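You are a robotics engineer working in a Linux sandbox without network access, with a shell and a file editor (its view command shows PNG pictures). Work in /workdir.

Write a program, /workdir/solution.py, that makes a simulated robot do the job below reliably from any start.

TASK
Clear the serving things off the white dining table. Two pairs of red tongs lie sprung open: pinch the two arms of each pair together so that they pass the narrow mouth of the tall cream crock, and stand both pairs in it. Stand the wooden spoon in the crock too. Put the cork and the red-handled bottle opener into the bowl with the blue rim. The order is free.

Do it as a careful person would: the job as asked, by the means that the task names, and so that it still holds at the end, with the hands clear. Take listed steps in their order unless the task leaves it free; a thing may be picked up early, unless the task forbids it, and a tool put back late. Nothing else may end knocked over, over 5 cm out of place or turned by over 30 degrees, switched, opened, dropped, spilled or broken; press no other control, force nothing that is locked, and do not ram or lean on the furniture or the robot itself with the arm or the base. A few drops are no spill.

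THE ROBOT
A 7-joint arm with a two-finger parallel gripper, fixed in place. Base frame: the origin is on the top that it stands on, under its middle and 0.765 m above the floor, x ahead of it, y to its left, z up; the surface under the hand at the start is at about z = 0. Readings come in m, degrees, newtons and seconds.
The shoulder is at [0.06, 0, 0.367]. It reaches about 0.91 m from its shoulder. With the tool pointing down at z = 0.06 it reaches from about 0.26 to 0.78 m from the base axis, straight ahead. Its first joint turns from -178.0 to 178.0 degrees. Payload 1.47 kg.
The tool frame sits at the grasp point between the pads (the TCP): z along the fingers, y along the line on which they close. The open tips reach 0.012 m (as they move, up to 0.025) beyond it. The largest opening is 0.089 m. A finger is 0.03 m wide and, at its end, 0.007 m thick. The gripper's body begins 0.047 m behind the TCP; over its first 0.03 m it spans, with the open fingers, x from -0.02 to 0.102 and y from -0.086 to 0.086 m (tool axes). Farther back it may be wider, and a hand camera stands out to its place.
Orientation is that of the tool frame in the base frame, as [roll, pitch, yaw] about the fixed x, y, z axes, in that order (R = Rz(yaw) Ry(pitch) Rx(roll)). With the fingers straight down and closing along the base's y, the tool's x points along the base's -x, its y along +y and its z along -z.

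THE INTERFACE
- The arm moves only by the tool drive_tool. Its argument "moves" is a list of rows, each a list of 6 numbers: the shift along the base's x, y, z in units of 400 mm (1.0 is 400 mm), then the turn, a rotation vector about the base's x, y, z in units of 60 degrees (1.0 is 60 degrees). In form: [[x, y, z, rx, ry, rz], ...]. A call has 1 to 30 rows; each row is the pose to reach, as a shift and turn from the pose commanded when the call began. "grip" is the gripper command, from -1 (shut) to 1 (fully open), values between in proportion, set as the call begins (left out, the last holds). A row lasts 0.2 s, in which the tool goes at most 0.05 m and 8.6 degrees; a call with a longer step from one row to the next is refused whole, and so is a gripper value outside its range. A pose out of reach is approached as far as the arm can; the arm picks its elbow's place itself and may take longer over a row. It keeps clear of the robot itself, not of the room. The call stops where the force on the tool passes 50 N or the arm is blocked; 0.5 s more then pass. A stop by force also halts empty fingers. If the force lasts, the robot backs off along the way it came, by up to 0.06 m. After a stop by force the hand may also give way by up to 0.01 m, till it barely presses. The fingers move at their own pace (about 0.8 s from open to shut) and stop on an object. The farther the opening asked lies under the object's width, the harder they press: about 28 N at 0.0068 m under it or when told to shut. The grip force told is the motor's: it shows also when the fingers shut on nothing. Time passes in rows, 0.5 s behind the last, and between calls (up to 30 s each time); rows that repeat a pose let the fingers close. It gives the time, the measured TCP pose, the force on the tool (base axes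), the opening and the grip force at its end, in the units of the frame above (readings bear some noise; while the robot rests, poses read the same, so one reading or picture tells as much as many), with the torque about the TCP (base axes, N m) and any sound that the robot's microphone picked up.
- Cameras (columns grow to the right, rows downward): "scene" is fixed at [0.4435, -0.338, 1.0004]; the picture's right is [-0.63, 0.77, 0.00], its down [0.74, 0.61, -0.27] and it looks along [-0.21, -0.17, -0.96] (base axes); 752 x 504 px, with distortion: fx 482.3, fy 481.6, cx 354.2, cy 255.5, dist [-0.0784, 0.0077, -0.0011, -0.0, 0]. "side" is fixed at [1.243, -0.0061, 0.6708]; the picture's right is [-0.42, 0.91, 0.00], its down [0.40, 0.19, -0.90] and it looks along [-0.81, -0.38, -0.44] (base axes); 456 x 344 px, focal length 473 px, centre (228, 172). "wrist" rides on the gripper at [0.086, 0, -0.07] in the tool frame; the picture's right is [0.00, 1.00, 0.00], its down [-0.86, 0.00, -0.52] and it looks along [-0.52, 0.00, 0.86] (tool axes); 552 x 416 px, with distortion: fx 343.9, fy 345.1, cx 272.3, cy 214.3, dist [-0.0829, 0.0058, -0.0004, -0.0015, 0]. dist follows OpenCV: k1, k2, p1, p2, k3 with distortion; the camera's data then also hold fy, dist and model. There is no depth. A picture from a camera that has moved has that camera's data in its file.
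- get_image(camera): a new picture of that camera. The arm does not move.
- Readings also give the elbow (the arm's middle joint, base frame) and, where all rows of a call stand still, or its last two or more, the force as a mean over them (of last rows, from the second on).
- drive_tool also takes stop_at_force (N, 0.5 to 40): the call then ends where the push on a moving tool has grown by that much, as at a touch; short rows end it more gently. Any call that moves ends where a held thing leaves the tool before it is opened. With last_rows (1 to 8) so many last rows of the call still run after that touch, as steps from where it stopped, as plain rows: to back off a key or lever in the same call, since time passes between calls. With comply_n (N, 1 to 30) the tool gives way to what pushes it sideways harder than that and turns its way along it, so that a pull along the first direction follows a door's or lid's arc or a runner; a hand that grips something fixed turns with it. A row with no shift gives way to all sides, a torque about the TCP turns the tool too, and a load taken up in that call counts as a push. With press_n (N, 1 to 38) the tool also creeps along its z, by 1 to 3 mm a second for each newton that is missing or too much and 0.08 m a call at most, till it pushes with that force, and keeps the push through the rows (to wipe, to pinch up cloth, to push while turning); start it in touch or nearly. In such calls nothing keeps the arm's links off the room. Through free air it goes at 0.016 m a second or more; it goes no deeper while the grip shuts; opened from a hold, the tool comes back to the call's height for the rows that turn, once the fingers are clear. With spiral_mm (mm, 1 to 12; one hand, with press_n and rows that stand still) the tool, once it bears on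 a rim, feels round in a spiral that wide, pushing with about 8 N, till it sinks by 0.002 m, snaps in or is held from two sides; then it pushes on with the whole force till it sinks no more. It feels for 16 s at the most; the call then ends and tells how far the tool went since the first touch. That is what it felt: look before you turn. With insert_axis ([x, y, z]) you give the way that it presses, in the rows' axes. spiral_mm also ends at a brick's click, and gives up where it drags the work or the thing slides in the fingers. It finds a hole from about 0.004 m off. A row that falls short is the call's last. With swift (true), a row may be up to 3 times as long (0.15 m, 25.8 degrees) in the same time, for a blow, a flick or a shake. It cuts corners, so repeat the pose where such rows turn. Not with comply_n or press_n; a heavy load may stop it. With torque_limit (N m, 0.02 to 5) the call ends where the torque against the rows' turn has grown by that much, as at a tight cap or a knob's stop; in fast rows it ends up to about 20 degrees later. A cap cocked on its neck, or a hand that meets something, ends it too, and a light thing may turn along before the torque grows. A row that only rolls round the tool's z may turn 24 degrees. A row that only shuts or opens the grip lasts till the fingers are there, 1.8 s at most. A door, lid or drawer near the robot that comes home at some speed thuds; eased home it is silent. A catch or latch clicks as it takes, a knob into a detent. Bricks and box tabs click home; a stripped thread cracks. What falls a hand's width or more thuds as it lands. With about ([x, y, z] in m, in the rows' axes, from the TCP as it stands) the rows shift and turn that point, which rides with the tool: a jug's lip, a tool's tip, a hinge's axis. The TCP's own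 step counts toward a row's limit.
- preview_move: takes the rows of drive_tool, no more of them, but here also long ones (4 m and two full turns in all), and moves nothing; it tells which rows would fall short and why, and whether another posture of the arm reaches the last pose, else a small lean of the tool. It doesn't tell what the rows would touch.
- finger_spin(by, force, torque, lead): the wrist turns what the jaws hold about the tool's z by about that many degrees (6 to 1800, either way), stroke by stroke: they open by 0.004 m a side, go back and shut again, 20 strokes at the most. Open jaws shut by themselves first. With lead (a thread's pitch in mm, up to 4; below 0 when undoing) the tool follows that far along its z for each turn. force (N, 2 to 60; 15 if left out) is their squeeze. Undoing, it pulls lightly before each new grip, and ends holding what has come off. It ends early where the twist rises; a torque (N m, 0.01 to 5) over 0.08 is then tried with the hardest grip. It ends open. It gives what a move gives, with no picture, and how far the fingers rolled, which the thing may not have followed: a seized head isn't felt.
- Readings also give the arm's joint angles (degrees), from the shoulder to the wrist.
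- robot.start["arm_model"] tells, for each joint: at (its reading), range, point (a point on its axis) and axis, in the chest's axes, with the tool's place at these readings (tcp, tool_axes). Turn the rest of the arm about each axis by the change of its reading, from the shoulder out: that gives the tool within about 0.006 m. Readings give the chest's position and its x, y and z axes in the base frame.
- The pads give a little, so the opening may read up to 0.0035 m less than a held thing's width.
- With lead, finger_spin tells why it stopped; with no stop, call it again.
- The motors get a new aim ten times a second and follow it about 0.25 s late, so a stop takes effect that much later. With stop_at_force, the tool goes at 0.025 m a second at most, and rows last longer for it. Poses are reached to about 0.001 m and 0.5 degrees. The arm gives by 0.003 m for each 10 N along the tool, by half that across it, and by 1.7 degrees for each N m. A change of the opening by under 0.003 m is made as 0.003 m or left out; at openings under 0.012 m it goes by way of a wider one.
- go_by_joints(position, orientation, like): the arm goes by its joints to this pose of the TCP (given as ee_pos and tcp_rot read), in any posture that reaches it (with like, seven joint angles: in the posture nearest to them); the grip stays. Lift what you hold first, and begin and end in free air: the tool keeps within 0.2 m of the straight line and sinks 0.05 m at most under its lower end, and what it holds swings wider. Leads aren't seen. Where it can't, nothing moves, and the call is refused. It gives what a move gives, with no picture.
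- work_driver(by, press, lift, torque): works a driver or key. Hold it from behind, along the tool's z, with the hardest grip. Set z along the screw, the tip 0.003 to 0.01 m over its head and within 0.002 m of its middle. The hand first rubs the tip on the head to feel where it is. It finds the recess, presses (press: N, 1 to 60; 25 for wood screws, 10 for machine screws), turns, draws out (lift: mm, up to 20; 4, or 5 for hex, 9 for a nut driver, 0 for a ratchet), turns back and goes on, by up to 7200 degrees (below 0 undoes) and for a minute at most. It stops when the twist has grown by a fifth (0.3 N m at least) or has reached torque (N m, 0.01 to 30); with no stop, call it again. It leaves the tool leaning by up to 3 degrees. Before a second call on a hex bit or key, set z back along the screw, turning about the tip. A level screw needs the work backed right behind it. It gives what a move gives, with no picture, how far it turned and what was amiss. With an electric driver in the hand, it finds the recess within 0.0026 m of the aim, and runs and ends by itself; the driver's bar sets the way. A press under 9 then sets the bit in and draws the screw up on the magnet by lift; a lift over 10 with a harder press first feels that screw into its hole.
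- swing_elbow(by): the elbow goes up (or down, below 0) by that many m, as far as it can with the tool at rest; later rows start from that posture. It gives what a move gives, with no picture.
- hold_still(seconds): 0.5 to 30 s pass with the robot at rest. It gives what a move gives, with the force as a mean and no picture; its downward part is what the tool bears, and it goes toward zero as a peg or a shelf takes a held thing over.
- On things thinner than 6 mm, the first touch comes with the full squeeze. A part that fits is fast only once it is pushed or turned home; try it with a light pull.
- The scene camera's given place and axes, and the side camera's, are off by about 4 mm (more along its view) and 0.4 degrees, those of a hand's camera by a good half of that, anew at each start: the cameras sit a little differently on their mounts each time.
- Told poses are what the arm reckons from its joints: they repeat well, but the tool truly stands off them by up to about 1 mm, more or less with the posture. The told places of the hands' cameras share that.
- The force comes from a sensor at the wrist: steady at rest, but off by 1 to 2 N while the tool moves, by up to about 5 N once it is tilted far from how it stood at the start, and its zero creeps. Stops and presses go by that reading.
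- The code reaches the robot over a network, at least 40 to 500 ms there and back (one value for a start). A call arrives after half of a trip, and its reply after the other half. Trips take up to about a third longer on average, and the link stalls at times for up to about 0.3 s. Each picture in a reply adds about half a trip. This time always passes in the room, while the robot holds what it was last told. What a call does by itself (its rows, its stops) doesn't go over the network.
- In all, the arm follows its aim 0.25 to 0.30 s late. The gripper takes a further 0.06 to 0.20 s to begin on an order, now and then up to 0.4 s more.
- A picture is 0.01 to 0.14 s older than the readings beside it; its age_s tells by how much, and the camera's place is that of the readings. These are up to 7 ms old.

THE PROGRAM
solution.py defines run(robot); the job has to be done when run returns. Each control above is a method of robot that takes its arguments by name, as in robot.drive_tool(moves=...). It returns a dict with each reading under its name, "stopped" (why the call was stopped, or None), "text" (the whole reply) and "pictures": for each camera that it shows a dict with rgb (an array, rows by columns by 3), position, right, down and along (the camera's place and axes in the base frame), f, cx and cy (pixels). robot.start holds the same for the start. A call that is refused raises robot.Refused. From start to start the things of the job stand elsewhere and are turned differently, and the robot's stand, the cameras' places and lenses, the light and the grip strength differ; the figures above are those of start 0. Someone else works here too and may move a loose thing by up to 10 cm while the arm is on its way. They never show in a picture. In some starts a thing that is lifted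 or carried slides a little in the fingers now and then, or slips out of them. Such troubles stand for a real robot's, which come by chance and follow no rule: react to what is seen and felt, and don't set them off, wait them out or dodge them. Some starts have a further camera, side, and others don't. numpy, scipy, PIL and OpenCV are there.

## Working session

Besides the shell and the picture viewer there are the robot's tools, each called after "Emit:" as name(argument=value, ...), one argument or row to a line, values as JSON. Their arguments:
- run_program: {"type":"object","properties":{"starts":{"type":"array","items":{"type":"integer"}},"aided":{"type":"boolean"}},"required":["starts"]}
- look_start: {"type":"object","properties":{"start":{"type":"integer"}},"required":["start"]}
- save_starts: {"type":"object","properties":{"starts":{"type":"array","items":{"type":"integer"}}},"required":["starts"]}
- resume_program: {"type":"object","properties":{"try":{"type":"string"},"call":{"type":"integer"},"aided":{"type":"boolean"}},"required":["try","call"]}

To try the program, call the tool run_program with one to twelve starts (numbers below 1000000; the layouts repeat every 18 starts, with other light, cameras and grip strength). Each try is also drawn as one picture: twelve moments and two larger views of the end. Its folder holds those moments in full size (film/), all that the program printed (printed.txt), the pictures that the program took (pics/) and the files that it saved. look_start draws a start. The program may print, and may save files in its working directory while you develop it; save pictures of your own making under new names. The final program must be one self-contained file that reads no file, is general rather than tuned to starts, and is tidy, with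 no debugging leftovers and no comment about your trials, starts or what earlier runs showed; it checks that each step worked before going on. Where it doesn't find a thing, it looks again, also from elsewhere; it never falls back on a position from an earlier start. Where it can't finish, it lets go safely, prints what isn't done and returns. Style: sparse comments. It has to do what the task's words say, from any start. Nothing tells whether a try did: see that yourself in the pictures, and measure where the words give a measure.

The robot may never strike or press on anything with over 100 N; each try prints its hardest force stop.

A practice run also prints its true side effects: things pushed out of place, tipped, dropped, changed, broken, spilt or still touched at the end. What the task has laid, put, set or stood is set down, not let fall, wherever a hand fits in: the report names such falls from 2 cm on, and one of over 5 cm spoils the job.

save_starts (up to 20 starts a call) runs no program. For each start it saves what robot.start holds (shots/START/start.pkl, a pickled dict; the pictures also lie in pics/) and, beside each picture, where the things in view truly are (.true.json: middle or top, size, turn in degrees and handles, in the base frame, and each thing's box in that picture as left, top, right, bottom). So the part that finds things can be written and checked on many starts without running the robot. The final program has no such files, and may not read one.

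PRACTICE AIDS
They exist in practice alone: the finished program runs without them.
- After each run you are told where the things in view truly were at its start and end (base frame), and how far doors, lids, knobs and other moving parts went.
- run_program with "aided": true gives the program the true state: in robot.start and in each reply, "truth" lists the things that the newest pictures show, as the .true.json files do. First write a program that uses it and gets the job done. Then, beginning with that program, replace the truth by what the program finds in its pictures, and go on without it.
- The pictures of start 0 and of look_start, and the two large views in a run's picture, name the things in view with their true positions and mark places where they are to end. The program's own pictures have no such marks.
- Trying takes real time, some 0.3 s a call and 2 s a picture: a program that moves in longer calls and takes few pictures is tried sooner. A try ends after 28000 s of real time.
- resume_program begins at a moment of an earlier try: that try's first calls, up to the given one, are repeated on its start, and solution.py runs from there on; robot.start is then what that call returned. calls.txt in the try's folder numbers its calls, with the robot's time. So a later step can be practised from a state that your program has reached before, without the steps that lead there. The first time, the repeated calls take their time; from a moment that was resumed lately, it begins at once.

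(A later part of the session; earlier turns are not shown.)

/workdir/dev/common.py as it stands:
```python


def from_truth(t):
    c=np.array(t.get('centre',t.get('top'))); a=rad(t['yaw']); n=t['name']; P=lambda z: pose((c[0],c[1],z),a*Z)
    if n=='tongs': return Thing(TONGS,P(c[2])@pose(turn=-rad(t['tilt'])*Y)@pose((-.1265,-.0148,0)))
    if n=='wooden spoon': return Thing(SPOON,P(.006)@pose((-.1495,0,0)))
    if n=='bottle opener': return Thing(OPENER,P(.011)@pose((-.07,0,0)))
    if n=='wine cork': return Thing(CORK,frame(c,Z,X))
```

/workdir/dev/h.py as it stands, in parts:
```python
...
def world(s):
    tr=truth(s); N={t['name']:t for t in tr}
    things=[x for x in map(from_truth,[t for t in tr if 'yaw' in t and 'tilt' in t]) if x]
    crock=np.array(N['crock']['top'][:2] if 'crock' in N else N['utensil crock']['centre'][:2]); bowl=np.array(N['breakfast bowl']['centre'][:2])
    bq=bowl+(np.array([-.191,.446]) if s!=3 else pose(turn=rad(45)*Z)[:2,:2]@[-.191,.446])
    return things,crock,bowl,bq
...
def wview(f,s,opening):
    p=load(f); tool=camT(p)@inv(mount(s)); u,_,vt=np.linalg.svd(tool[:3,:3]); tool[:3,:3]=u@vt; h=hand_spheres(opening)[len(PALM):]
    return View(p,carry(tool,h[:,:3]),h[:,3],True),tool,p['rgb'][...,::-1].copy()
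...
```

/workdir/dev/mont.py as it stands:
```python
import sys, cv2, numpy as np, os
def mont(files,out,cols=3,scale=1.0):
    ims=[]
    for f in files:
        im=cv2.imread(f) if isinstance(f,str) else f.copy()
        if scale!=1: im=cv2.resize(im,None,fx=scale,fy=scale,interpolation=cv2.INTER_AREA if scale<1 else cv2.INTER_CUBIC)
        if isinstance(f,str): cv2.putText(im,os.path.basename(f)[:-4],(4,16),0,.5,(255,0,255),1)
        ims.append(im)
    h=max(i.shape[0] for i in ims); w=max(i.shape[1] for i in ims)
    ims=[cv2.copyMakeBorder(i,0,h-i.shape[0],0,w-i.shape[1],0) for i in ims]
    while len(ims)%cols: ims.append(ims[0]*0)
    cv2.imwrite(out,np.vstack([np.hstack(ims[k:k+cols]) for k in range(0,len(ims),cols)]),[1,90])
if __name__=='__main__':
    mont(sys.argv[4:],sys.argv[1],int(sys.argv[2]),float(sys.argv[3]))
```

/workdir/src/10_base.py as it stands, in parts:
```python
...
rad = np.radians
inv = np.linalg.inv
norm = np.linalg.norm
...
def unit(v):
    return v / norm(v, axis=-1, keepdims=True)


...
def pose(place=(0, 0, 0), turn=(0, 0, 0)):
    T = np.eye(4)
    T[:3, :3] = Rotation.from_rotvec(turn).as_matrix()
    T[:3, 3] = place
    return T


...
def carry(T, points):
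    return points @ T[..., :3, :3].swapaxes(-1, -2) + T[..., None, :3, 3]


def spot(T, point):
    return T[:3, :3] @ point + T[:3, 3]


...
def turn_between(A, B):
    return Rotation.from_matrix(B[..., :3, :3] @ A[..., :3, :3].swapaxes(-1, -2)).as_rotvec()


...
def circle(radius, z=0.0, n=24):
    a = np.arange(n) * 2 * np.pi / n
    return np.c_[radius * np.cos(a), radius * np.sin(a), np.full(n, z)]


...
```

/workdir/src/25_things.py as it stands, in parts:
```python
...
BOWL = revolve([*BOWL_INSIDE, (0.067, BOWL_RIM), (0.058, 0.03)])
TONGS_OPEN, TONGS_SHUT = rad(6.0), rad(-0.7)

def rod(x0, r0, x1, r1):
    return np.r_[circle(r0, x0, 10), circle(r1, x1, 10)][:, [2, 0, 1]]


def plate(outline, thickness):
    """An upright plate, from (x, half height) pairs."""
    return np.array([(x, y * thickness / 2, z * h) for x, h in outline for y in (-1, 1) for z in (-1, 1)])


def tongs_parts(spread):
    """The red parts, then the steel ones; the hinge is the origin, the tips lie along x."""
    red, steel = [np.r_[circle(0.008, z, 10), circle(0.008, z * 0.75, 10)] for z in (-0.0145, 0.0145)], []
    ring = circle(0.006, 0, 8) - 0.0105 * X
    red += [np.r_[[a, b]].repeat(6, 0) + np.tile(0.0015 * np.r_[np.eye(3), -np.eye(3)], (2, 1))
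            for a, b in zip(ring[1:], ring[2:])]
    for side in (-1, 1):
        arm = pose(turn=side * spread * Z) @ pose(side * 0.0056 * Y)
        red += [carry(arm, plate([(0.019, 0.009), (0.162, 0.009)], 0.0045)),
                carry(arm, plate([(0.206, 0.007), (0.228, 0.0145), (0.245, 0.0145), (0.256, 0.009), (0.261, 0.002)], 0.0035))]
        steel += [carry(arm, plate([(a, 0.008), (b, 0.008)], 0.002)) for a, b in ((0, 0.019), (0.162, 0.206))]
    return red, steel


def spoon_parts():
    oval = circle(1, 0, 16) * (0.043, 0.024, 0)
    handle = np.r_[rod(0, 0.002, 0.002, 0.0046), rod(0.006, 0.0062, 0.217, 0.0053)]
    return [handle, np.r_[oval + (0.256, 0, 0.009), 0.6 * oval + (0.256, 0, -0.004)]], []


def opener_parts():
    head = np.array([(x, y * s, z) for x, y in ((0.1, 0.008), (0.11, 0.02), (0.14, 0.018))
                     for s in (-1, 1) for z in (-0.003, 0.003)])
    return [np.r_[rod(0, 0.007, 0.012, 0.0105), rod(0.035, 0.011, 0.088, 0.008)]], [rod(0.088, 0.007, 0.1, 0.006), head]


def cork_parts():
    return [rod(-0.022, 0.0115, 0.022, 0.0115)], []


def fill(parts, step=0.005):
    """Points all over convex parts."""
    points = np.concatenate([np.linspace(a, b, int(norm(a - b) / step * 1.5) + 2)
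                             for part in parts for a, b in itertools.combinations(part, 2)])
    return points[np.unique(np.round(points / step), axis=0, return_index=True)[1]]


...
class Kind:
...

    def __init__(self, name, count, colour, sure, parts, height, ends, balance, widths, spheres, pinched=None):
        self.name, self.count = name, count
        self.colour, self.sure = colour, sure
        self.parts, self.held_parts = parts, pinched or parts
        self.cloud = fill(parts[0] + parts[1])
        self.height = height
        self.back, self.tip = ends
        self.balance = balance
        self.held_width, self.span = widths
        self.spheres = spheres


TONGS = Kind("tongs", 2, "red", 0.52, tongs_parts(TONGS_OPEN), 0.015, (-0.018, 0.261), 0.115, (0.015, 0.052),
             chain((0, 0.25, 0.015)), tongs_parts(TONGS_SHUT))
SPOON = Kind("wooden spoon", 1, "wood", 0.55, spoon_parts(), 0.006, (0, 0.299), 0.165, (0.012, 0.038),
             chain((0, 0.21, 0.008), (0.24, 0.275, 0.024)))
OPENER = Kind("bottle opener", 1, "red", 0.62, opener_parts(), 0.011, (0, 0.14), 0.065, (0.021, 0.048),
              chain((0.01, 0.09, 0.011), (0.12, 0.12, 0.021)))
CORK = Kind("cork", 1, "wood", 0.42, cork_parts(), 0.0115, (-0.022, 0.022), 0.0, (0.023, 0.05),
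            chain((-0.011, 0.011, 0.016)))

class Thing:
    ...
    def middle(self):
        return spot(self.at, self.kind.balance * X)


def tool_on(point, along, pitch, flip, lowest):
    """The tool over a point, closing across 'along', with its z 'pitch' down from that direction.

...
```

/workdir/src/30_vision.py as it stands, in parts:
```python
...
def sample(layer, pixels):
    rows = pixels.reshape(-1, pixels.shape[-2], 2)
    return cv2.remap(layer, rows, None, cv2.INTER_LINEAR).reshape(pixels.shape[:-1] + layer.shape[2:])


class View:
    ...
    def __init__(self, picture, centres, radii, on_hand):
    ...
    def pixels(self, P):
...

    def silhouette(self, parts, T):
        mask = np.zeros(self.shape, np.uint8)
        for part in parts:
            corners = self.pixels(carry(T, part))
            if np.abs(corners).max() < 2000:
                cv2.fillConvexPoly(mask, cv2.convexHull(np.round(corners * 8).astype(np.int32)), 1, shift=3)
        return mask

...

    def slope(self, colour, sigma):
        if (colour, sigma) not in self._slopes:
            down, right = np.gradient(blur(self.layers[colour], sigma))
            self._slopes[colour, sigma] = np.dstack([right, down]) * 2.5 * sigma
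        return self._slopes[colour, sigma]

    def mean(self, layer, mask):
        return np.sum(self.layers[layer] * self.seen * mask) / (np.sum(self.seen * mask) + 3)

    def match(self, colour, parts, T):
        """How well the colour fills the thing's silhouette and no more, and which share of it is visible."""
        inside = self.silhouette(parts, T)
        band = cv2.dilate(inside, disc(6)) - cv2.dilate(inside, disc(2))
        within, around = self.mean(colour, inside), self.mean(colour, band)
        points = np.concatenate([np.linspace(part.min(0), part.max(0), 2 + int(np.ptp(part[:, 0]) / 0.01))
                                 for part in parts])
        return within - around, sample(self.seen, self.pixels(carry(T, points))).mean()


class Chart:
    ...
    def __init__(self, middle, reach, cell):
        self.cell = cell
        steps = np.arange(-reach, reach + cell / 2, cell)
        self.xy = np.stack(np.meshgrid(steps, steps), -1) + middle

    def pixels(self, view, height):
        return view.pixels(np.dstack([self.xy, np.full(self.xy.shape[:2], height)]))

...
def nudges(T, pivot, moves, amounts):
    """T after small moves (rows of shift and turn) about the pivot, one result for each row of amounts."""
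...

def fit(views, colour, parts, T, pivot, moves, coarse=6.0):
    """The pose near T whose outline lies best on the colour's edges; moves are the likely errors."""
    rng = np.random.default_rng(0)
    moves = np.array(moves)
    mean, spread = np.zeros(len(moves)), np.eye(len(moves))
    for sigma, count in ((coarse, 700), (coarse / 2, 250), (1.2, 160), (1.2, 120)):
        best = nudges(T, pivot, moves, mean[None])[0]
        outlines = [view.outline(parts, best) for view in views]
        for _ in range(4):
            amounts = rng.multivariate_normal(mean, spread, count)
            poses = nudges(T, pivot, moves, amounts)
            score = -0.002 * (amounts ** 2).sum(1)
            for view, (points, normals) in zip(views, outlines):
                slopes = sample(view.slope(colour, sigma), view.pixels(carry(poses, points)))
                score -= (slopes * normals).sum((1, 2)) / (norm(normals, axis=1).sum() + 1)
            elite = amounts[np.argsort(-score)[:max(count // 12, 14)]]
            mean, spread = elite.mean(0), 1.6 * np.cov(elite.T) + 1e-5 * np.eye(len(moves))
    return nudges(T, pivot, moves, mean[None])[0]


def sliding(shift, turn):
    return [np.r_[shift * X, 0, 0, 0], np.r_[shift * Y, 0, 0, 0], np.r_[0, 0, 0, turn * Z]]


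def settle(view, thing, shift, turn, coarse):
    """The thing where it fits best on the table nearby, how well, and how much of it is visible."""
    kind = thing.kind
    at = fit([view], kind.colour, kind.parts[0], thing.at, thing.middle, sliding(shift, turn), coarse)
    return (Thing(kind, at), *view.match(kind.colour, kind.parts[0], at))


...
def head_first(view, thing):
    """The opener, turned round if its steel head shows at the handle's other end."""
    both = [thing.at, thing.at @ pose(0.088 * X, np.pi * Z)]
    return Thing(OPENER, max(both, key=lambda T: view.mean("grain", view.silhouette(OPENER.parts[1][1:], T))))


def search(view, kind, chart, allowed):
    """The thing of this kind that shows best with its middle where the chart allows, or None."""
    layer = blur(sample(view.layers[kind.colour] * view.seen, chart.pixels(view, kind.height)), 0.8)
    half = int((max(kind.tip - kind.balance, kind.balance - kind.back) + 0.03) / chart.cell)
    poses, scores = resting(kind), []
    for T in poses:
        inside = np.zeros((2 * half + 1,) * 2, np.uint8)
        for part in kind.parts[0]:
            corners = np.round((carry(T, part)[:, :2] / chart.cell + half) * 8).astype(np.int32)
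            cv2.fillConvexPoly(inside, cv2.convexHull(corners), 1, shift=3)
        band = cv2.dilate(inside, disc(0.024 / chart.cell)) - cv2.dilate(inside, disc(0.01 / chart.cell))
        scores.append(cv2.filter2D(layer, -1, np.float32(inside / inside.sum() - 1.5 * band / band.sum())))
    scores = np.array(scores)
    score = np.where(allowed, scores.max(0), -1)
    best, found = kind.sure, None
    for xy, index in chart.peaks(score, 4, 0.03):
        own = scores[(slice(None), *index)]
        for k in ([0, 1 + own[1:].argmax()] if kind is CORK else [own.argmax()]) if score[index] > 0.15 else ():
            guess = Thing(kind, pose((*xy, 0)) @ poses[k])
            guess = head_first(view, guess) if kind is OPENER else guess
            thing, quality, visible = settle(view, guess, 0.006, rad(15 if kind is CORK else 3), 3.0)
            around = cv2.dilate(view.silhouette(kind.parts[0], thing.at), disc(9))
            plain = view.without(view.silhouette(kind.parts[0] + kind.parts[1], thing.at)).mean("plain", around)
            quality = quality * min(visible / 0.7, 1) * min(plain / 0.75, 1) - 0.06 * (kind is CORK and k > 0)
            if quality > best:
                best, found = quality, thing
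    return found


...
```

View /workdir/v/a.jpg

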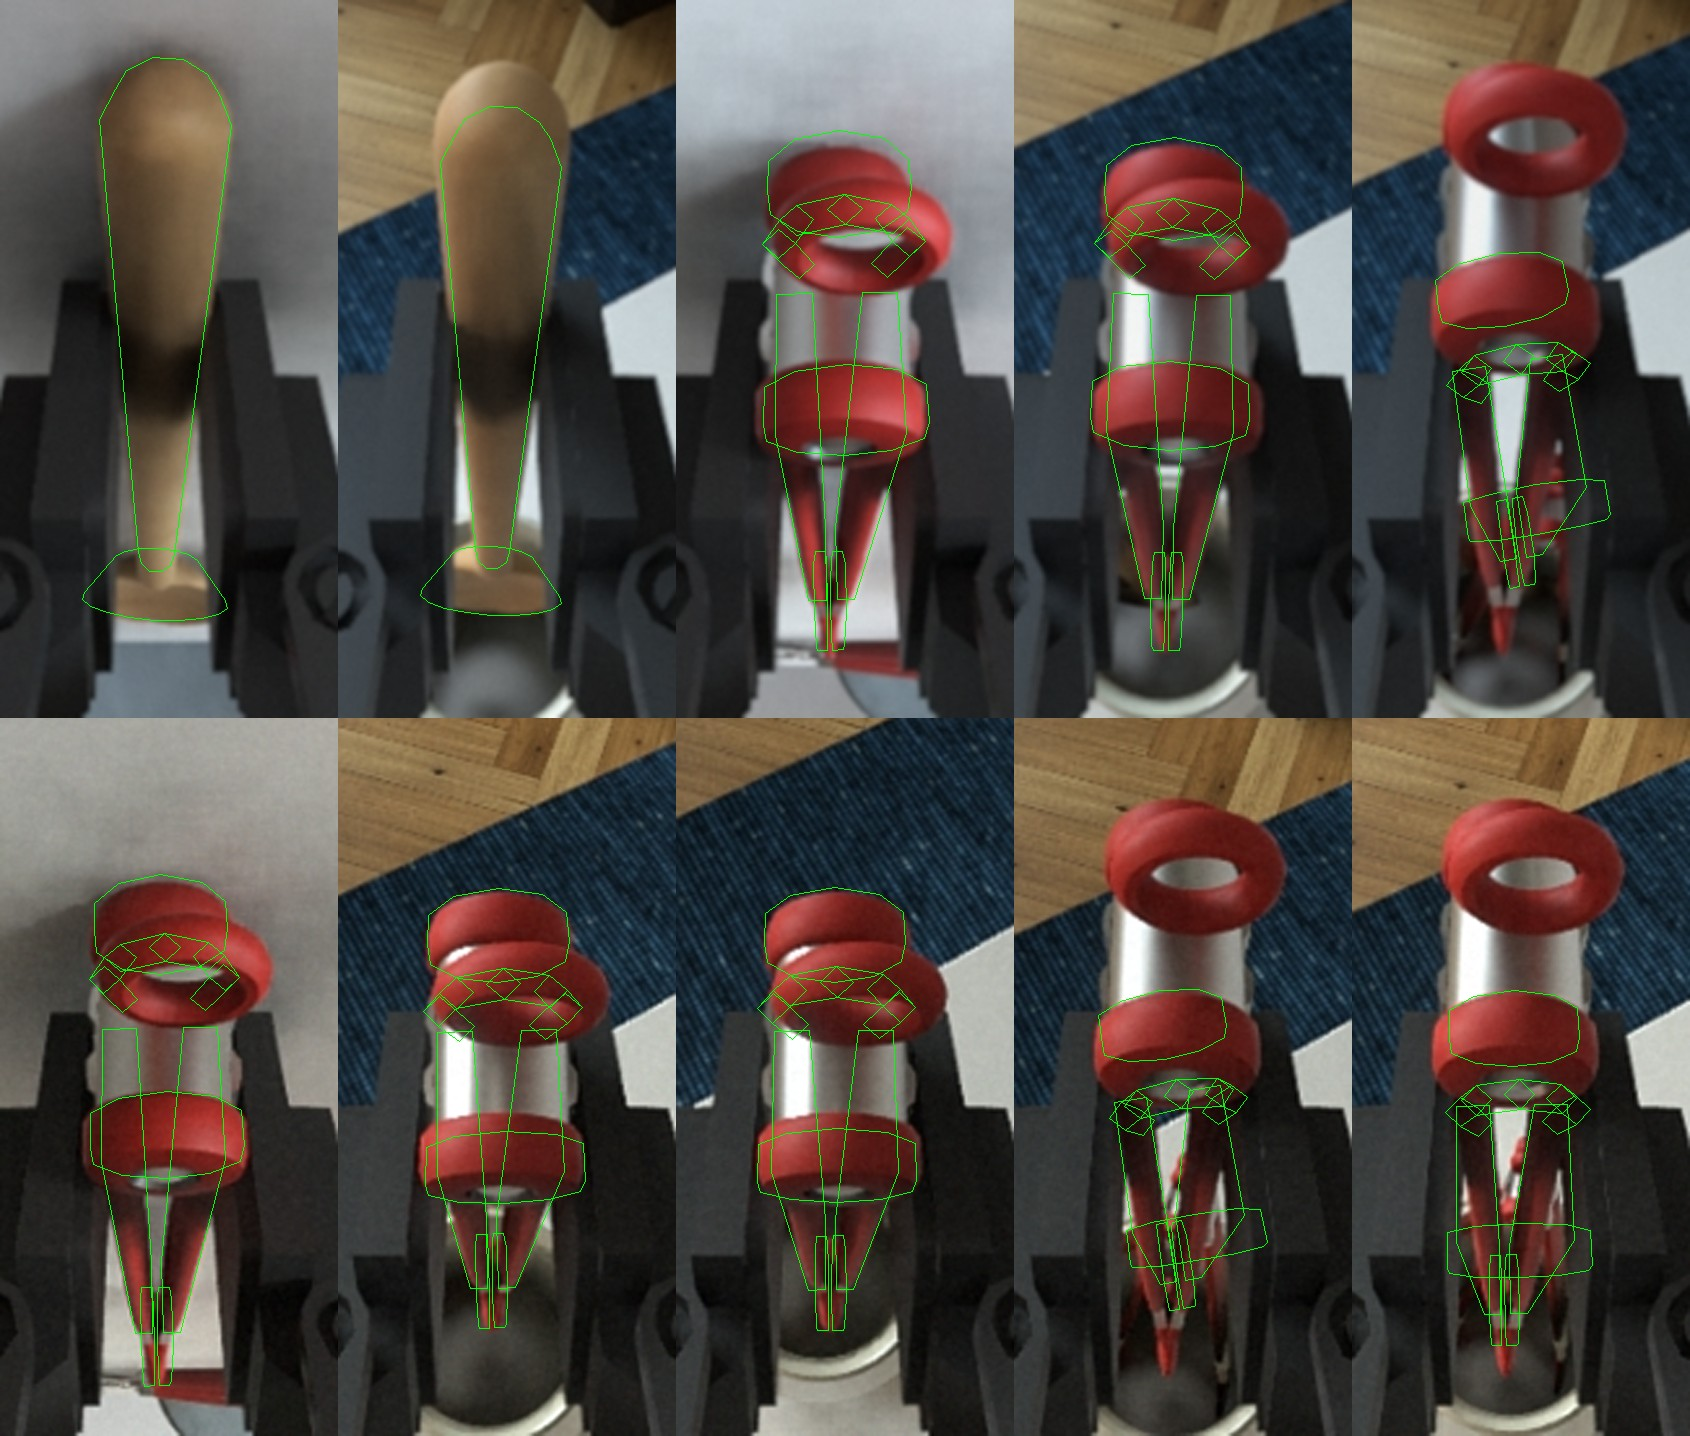

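```bash
cd /workdir; python3 - <<'E'
import re
p='src/30_vision.py'; s=open(p).read()
a=s.index("    def silhouette("); b=s.index("    def slope(")
s=s[:a]+'''    def silhouette(self, parts, T, screens=()):
        """The pixels that convex parts cover, but for those where a screen stands in front."""
        mask = np.zeros(self.shape, np.uint8)
        shapes = [(carry(T, part), value) for value, group in enumerate((screens, parts)) for part in group]
        for points, value in sorted(shapes, key=lambda shape: -norm(shape[0].mean(0) - self.place)):
            corners = self.pixels(points)
            if np.abs(corners).max() < 2000:
                cv2.fillConvexPoly(mask, cv2.convexHull(np.round(corners * 8).astype(np.int32)), value, shift=3)
        return mask

    def outline(self, shape, T):
        """Points on the outline of the coloured parts, and the outward normals there, as long as their share."""
        points, normals = [np.zeros((1, 3))], [np.zeros((1, 2))]
        for part in shape.coloured:
            corners = self.pixels(carry(T, part))
            hull = cv2.convexHull(corners, returnPoints=False).ravel()
            for i, j in zip(hull, np.roll(hull, -1)) if np.abs(corners).max() < 2000 else ():
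                along = corners[j] - corners[i]
                count = int(norm(along) / 7) + 1
                points.append(np.linspace(part[i], part[j], 2 * count + 1)[1::2])
                normals.append(np.tile([along[1], -along[0]], (count, 1)) / count)
        points, normals = np.concatenate(points), np.concatenate(normals)
        mask = self.silhouette(shape.coloured, T, shape.steel).astype("f")
        inner, outer = (sample(mask, (self.pixels(carry(T, points)) + step * unit(normals + 1e-9)).astype("f"))
                        for step in (-0.7, 2))
        free = (inner > 0.3) & (outer < 0.5)
        free[0] = True
        return points[free], normals[free].astype("f")

'''+s[b:]
s=s.replace('''    def match(self, colour, parts, T):
        """How well the colour fills the thing's silhouette and no more, and which share of it is visible."""
        inside = self.silhouette(parts, T)
''','''    def match(self, shape, T):
        """How well the colour fills the thing's silhouette and no more, and which share of it is visible."""
        inside = self.silhouette(shape.coloured, T, shape.steel)
''').replace("self.mean(colour, inside), self.mean(colour, band)","self.mean(shape.colour, inside), self.mean(shape.colour, band)").replace('''                                 for part in parts])
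        return within''','''                                 for part in shape.coloured])
        return within''')
s=s.replace("def fit(views, colour, parts, T, pivot, moves, coarse=6.0):","def fit(views, shape, T, pivot, moves, coarse):").replace("view.outline(parts, best)","view.outline(shape, best)").replace("view.slope(colour, sigma), view.pixels","view.slope(shape.colour, sigma), view.pixels")
s=s.replace('''    at = fit([view], kind.colour, kind.parts[0], thing.at, thing.middle, sliding(shift, turn), coarse)
    return (Thing(kind, at), *view.match(kind.colour, kind.parts[0], at))''','''    at = fit([view], kind.shape, thing.at, thing.middle, sliding(shift, turn), coarse)
    return (Thing(kind, at), *view.match(kind.shape, at))''')
s=s.replace("OPENER.parts[1][1:]","OPENER.shape.steel[1:]").replace("view.layers[kind.colour]","view.layers[kind.shape.colour]").replace("for part in kind.parts[0]:","for part in kind.shape.coloured:").replace("view.silhouette(kind.parts[0], thing.at)","view.silhouette(kind.shape.coloured, thing.at)").replace("view.silhouette(kind.parts[0] + kind.parts[1], thing.at)","thing.mask(view)")
open(p,'w').write(s)
p='src/25_things.py'; s=open(p).read()
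a=s.index("def tongs_parts("); b=s.index("def fill(")
s=s[:a]+'''Shape = collections.namedtuple("Shape", "colour coloured steel")


def tongs_shape(spread):
    """The hinge is the origin, the tips lie along x."""
    red = [np.concatenate([circle(r, side * z, 12) for r, z in ((0.0083, 0.0108), (0.0083, 0.0142), (0.007, 0.015))])
           for side in (-1, 1)]
    steel = [np.r_[circle(0.0072, -0.0105, 12), circle(0.0072, 0.0105, 12)]]
    ring = [carry(pose(-0.0125 * X, a * Z), circle(0.0019, 0, 6)[:, [0, 2, 1]] + 0.0055 * X)
            for a in rad(np.arange(36, 325, 48))]
    red += [np.r_[a, b] for a, b in zip(ring, ring[1:])]
    for side in (-1, 1):
        arm = pose(turn=side * spread * Z) @ pose(side * 0.0056 * Y)
        tip = [(0.206, 0.007), (0.228, 0.0145), (0.245, 0.0145), (0.256, 0.009), (0.261, 0.002)]
        red += [carry(arm, plate([(0.024, 0.009), (0.165, 0.009)], 0.004)), carry(arm, plate(tip, 0.0035))]
        steel += [carry(arm, plate([(a, 0.008), (b, 0.008)], 0.002)) for a, b in ((0.004, 0.024), (0.165, 0.206))]
    return Shape("red", red, steel)


def spoon_shape():
    oval = circle(1, 0, 16) * (0.043, 0.024, 0)
    handle = np.r_[rod(0, 0.002, 0.002, 0.0046), rod(0.006, 0.0062, 0.217, 0.0053)]
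    return Shape("wood", [handle, np.r_[oval + (0.256, 0, 0.006), 0.6 * oval + (0.256, 0, -0.004)]], [])


def opener_shape():
    head = np.array([(x, y * s, z) for x, y in ((0.1, 0.008), (0.11, 0.02), (0.14, 0.018))
                     for s in (-1, 1) for z in (-0.003, 0.003)])
    handle = np.r_[rod(0, 0.007, 0.012, 0.0105), rod(0.035, 0.011, 0.088, 0.008)]
    return Shape("red", [handle], [rod(0.088, 0.007, 0.1, 0.006), head])


'''+s[b:]
s=s.replace('''def __init__(self, name, count, colour, sure, parts, height, ends, balance, widths, spheres, pinched=None):
        self.name, self.count = name, count
        self.colour, self.sure = colour, sure
        self.parts, self.held_parts = parts, pinched or parts
        self.cloud = fill(parts[0] + parts[1])''','''def __init__(self, name, count, sure, shape, height, ends, balance, widths, spheres, pinched=None):
        self.name, self.count, self.sure = name, count, sure
        self.shape, self.held_shape = shape, pinched or shape
        self.cloud = fill(shape.coloured + shape.steel)''')
s=s.replace('2, "red", 0.52, tongs_parts(TONGS_OPEN)','2, 0.52, tongs_shape(TONGS_OPEN)').replace("tongs_parts(TONGS_SHUT)","tongs_shape(TONGS_SHUT)").replace('1, "wood", 0.55, spoon_parts()','1, 0.55, spoon_shape()').replace('1, "red", 0.62, opener_parts()','1, 0.62, opener_shape()').replace('''1, "wood", 0.42, cork_parts(), 0.0115, (-0.022, 0.022), 0.0, (0.023, 0.05),
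            chain''','''1, 0.42, Shape("wood", [rod(-0.022, 0.0115, 0.022, 0.0115)], []), 0.0115, (-0.022, 0.022), 0.0,
            (0.023, 0.05), chain''')
s=s.replace('''        return spot(self.at, self.kind.balance * X)
''','''        return spot(self.at, self.kind.balance * X)

    def mask(self, view):
        return view.silhouette(self.kind.shape.coloured + self.kind.shape.steel, self.at)
''')
open(p,'w').write(s)
E
cat >> dev/h.py <<'E'
def zoom(im,v,shape,T,box,z,col=(0,255,0)):
    x0,y0,x1,y1=box; im=cv2.resize(im[y0:y1,x0:x1],None,fx=z,fy=z,interpolation=cv2.INTER_CUBIC)
    P,N=v.outline(shape,T)
    for p,n in zip(v.pixels(carry(T,P))[1:],N[1:]):
        c=(p-(x0,y0)+.5)*z-.5; t=np.array([-n[1],n[0]])/2*z; cv2.line(im,tuple(np.round(c-t).astype(int)),tuple(np.round(c+t).astype(int)),col,1)
    return im
E
cat > /tmp/w.py <<'E'
exec(open('/workdir/dev/h.py').read())
ims=[]
for run,s,L in (('009',4,[39,72]),('009',13,[45,79])):
  th,cr,bo,bq=world(s); k=TONGS
  for n in L:
    v,tool,im=wview(f'runs/{run}_start{s}/pics/{n:03d}_wrist.png',s,k.span)
    t=min([t for t in th if t.kind is k],key=lambda t:norm(t.at[:2,3]-tool[:2,3])); a,b,c=t.at[:3,:3].T
    f=fit([v],k.shape,t.at,t.middle,sliding(.006,rad(2))+[np.r_[0,0,0,rad(1)*b],np.r_[0,0,0,rad(2)*a]],6.)
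    e=inv(t.at)@f; print(s,n,(e[:3,3]*1e3).round(1),np.degrees(turn_between(np.eye(4),e)).round(1),np.round(v.match(k.shape,f),2))
    ims.append(zoom(im,v,k.shape,f,(225,5,330,330),4))
mont(ims,'v/a.jpg',4,1)
E
python3 /tmp/w.py
```

```text
4 39 [-9.6  0.6  6.1] [-2.1  3.   0. ] [0.75 1.  ]
4 72 [-9.9  1.2  6.8] [-2.9  3.2  0.1] [0.74 1.  ]
13 45 [-5.6  0.4  7.1] [-0.6  3.5  0. ] [0.75 1.  ]
13 79 [-5.5  1.1  7.4] [2.5 3.6 0.2] [0.73 1.  ]
```

View /workdir/v/a.jpg

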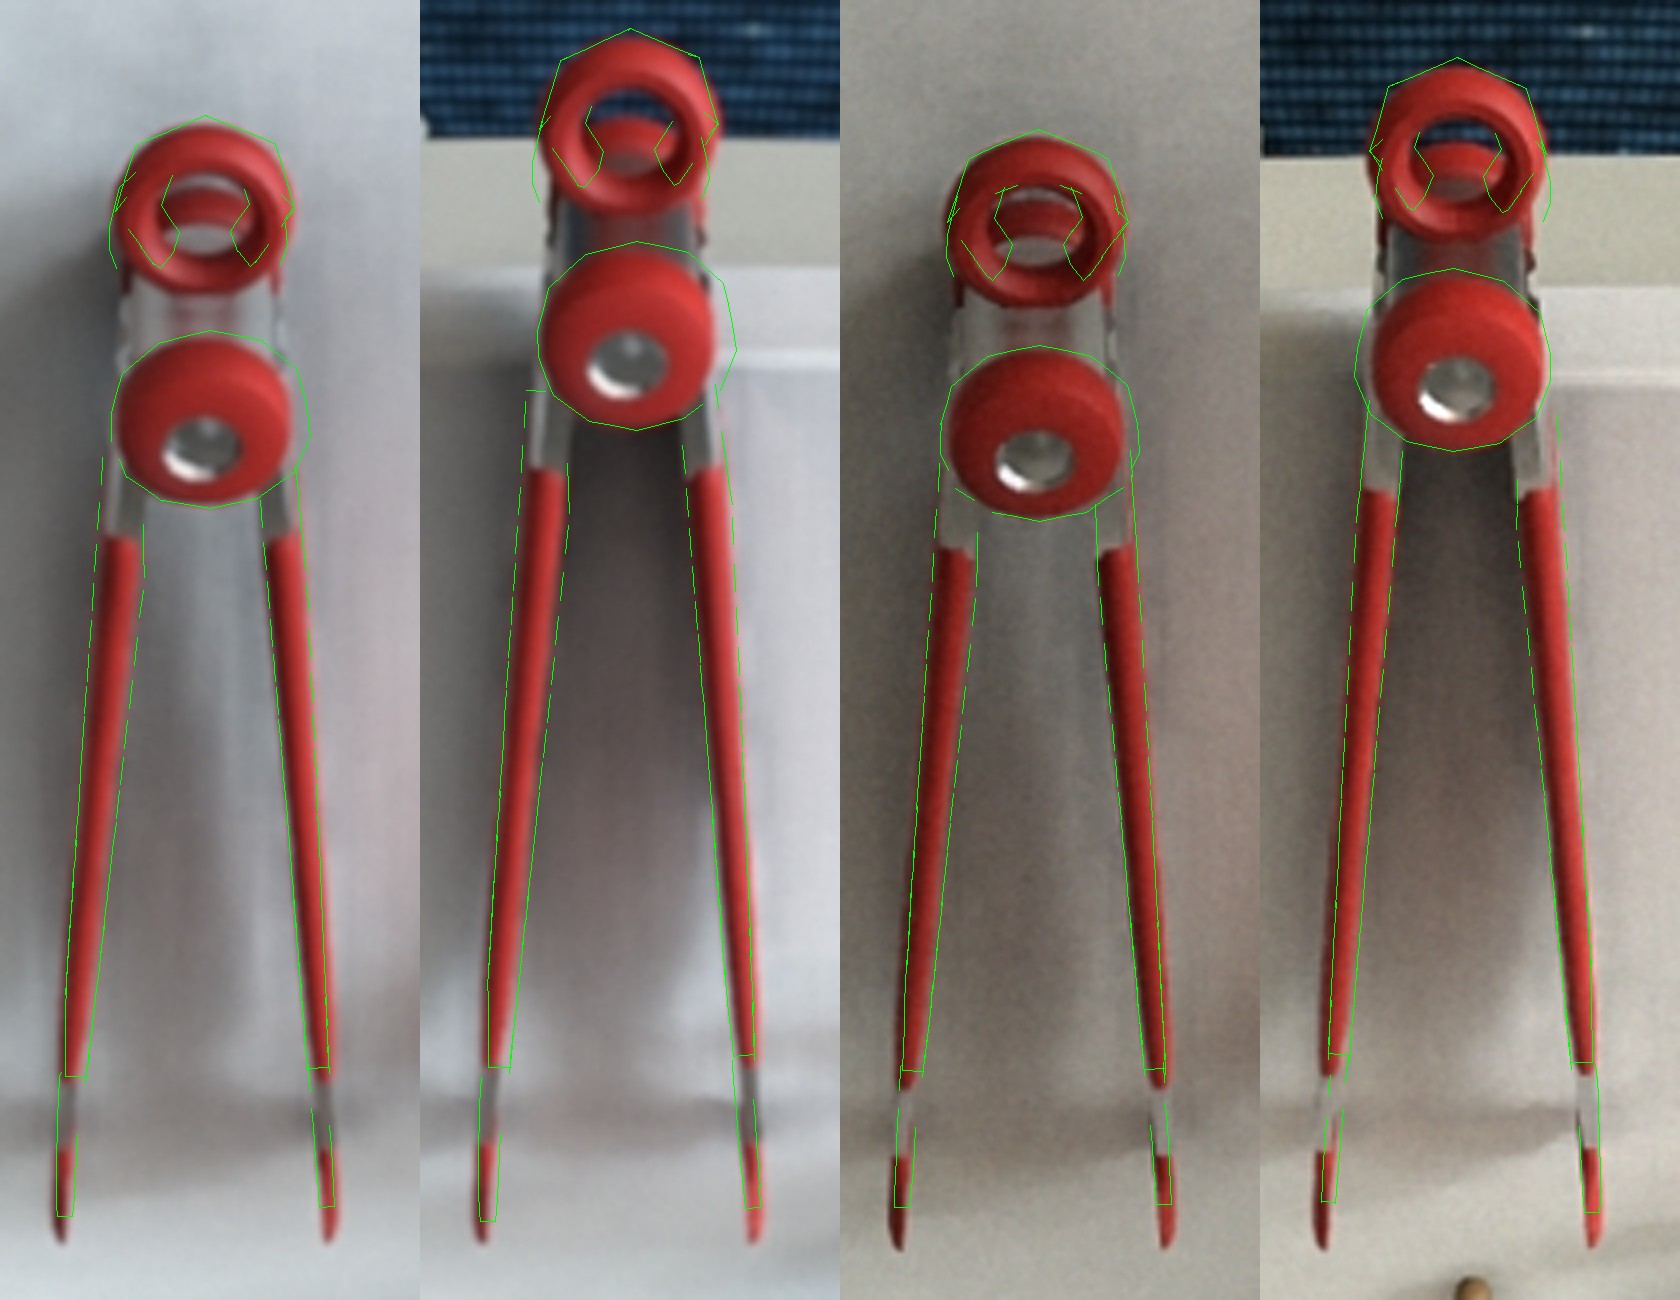

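```bash
cd /workdir; python3 - <<'E'
p='src/25_things.py'; s=open(p).read()
a=s.index("def tongs_shape("); b=s.index("def spoon_shape(")
s=s[:a]+'''def tongs_shape(spread):
    """The hinge is the origin, the tips lie along x."""
    red = [np.concatenate([circle(r, side * z, 12) for r, z in ((0.008, 0.0108), (0.008, 0.0142), (0.007, 0.015))])
           for side in (-1, 1)]
    steel = [np.r_[circle(0.0072, -0.0105, 12), circle(0.0072, 0.0105, 12)]]
    ring = [carry(pose(-0.012 * X, a * Z), circle(0.0019, 0, 6)[:, [0, 2, 1]] + 0.0053 * X)
            for a in rad(np.arange(0, 361, 40))]
    red += [np.r_[a, b] for a, b in zip(ring, ring[1:])]
    for side in (-1, 1):
        arm = pose(turn=side * spread * Z) @ pose(side * 0.0056 * Y)
        tip = [(0.206, 0.007), (0.228, 0.0145), (0.245, 0.0145), (0.256, 0.009), (0.261, 0.002)]
        red += [carry(arm, plate([(0.028, 0.009), (0.165, 0.009)], 0.0032)), carry(arm, plate(tip, 0.0035))]
        steel += [carry(arm, plate([(a, 0.008), (b, 0.008)], 0.003)) for a, b in ((0.004, 0.028), (0.165, 0.206))]
    return Shape("red", red, steel)


'''+s[b:]
open(p,'w').write(s)
E
sed -i 's/-.1265,-.0148/-.1305,-.0148/' dev/common.py
cat > /tmp/w.py <<'E'
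exec(open('/workdir/dev/h.py').read())
ims=[]
for run,s,L in (('009',4,[39,72]),('009',13,[45,79])):
  th,cr,bo,bq=world(s); k=TONGS
  for n in L:
    v,tool,im=wview(f'runs/{run}_start{s}/pics/{n:03d}_wrist.png',s,k.span)
    t=min([t for t in th if t.kind is k],key=lambda t:norm(t.at[:2,3]-tool[:2,3])); a,b,c=t.at[:3,:3].T
    f=fit([v],k.shape,t.at,t.middle,sliding(.006,rad(2)),6.)
    e=inv(t.at)@f; print(s,n,(e[:3,3]*1e3).round(1),np.degrees(turn_between(np.eye(4),e)).round(1),np.round(v.match(k.shape,f),2))
    ims.append(zoom(im,v,k.shape,f,(225,5,330,330),3))
mont(ims,'v/a.jpg',4,1)
E
python3 /tmp/w.py
```

```text
4 39 [0.1 0.8 0. ] [0.  0.  0.1] [0.7 1. ]
4 72 [-3.1  1.7  0.1] [-0.  0. -0.] [0.69 1.  ]
13 45 [4.9 0.4 0. ] [0.  0.  0.1] [0.7 1. ]
13 79 [ 2.1  1.2 -0.1] [ 0.  -0.   0.2] [0.7 1. ]
```

View /workdir/v/a.jpg

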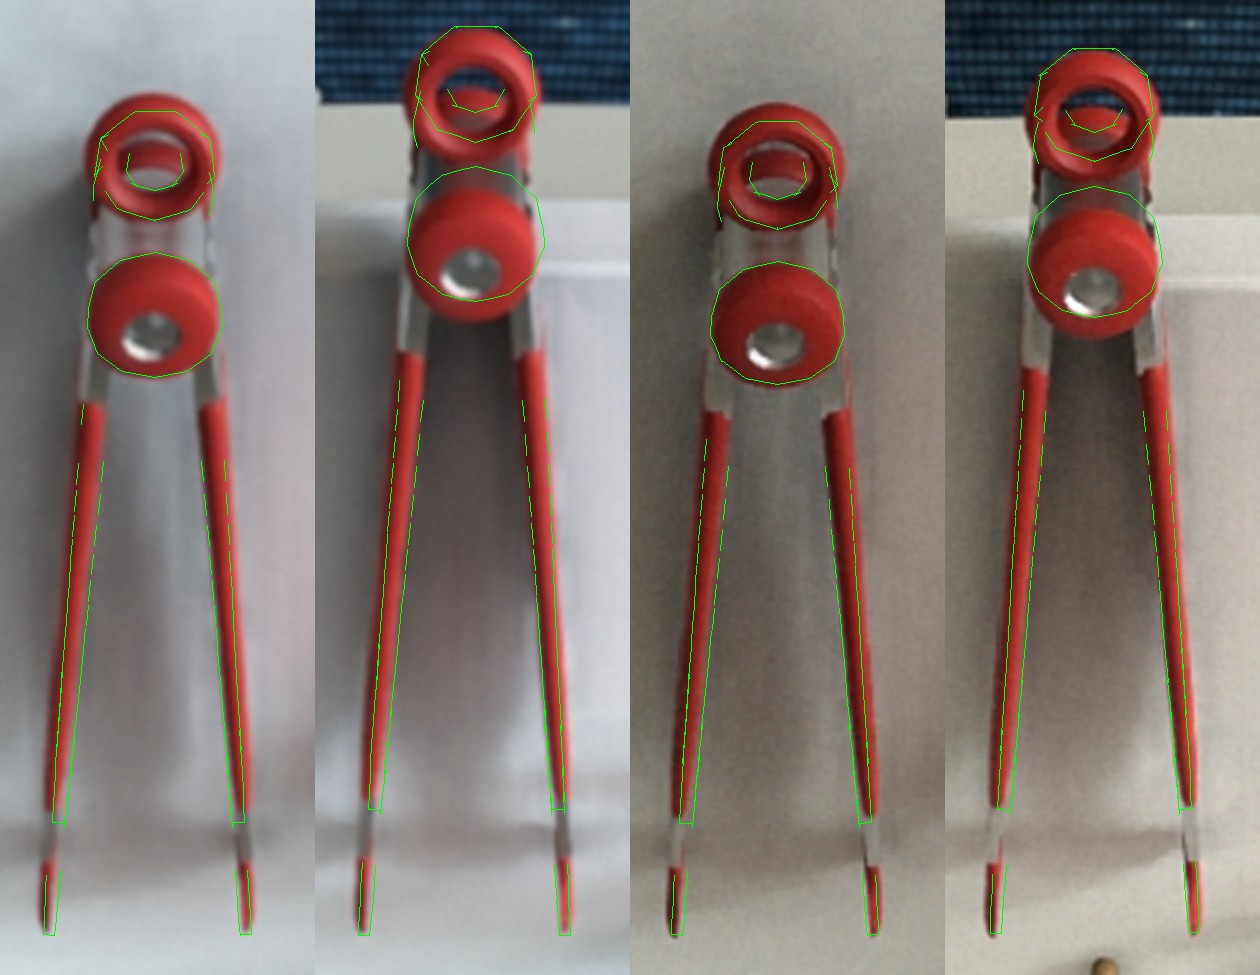

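```bash
cd /workdir; sed -i 's/pose(-0.012 \* X, a \* Z), circle(0.0019, 0, 6)\[:, \[0, 2, 1\]\] + 0.0053 \* X/pose(-0.0135 * X, a * Z), circle(0.002, 0, 6)[:, [0, 2, 1]] + 0.0066 * X/; s/side \* 0.0056 \* Y/side * 0.0064 * Y/; s/(0.028, 0.009), (0.165, 0.009)\], 0.0032/(0.025, 0.009), (0.163, 0.009)], 0.0034/; s/((0.004, 0.028), (0.165, 0.206))/((0.004, 0.025), (0.163, 0.206))/; s/rad(6.0), rad(-0.7)/rad(6.05), rad(-1.1)/; s/(-0.018, 0.261)/(-0.022, 0.261)/' src/25_things.py
cat >> src/30_vision.py <<'E'


def in_hand(view, kind, at, pivot, wide):
    """Where a held thing fits best near the pose 'at', and how well; it may have slid and turned between the pads."""
    along, across, up = at[:3, :3].T
    moves = [np.r_[0.005 * along, 0, 0, 0], np.r_[0.003 * up, 0, 0, 0], np.r_[0, 0, 0, rad(3) * across],
             np.r_[0.002 * across, 0, 0, 0], np.r_[0, 0, 0, rad(0.5) * up], np.r_[0, 0, 0, rad(2) * along]]
    starts = [(0, 0, 0)]
    if wide:
        starts += [(0, 2, 0), (0, -2, 0), (2.5, 0, 0), (-2.5, 0, 0), (0, 0, 2.5), (0, 0, -2.5), (0, 0, 5), (0, 0, -5)]
    poses = [fit([view], kind.held_shape, T, pivot, moves, 7.0)
             for T in nudges(at, pivot, np.array(moves[:3]), np.array(starts))]
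    qualities = np.array([view.match(kind.held_shape, T)[0] for T in poses])
    best = np.argmax(qualities - 0.006 * norm(starts, axis=1))
    return poses[best], qualities[best]
E
cat > /tmp/w.py <<'E'
exec(open('/workdir/dev/h.py').read())
ims=[]; rng=np.random.default_rng(0)
for run,s,L in (('009',4,[(10,SPOON,0),(16,SPOON,0),(43,TONGS,0),(49,TONGS,0),(76,TONGS,0),(82,TONGS,0)]),('009',13,[(49,TONGS,0),(54,TONGS,0),(58,TONGS,0),(83,TONGS,0),(89,TONGS,0),(92,TONGS,0)])):
  for n,k,_ in L:
    v,tool,im=wview(f'runs/{run}_start{s}/pics/{n:03d}_wrist.png',s,k.held_width)
    st=.03 if k is TONGS else .05
    T0=pose(k.height*Z); grip=inv(tool_on(spot(T0,st*X),X,rad(64),-1,.001))@T0
    at=tool@grip; piv=spot(at,st*X)
    t0=time.time(); f,q=in_hand(v,k,at,piv,True)
    e=inv(at)@f; print(s,n,k.name,(spot(e,st*X)*1e3-st*1e3*X).round(1),np.degrees(turn_between(np.eye(4),e)).round(1),'tip',(spot(e,k.tip*X)*1e3).round(1),round(q,2),round(time.time()-t0,2))
    ims.append(zoom(im,v,k.held_shape,f,(220,140,340,416),2.3))
mont(ims,'v/a.jpg',6,1)
E
python3 /tmp/w.py
```

```text
4 10 wooden spoon [ 2.7  2.8 -2.4] [ 2.9 -0.1  0.1] tip [301.7   3.4  -1.9] 0.91 0.24
4 16 wooden spoon [ 9.3  2.6 -3.7] [1.3 0.4 0.1] tip [308.3   3.   -5.2] 0.57 0.22
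4 43 tongs [-3.4  3.5  0.1] [ 1.2  1.7 -0.5] tip [257.5   1.3  -6.8] 0.65 0.4
4 49 tongs [-3.8  3.   0.1] [ 2.1  1.9 -0.5] tip [257.    1.2  -7.6] 0.67 0.4
4 76 tongs [-7.2  3.5 -6.6] [ 1.5 -0.7 -0.9] tip [253.7   0.   -3.7] 0.7 0.41
4 82 tongs [-8.4  3.3 -6.1] [ 1.7 -0.4 -0.7] tip [252.6   0.4  -4.5] 0.64 0.41
13 49 tongs [-2.2  1.2  0.4] [ 0.9  1.1 -0.3] tip [258.7  -0.   -3.8] 0.65 0.4
13 54 tongs [ 3.6  0.2 -3.6] [1.  3.5 0. ] tip [264.2   0.5 -17.7] 0.65 0.4
13 58 tongs [ 3.4  0.9 -3.7] [-0.   3.7 -0.4] tip [264.   -0.8 -18.6] 0.62 0.4
13 83 tongs [-6.4  1.3 -6.1] [ 0.8 -1.2 -0.5] tip [254.5  -0.7  -1.5] 0.7 0.41
13 89 tongs [-5.7  1.1 -7.3] [ 2.6 -0.4 -0.5] tip [255.3  -1.2  -5.6] 0.67 0.41
13 92 tongs [-6.2  1.1 -6.9] [ 3.1 -0.3 -0.6] tip [254.8  -1.3  -5.8] 0.65 0.39
```

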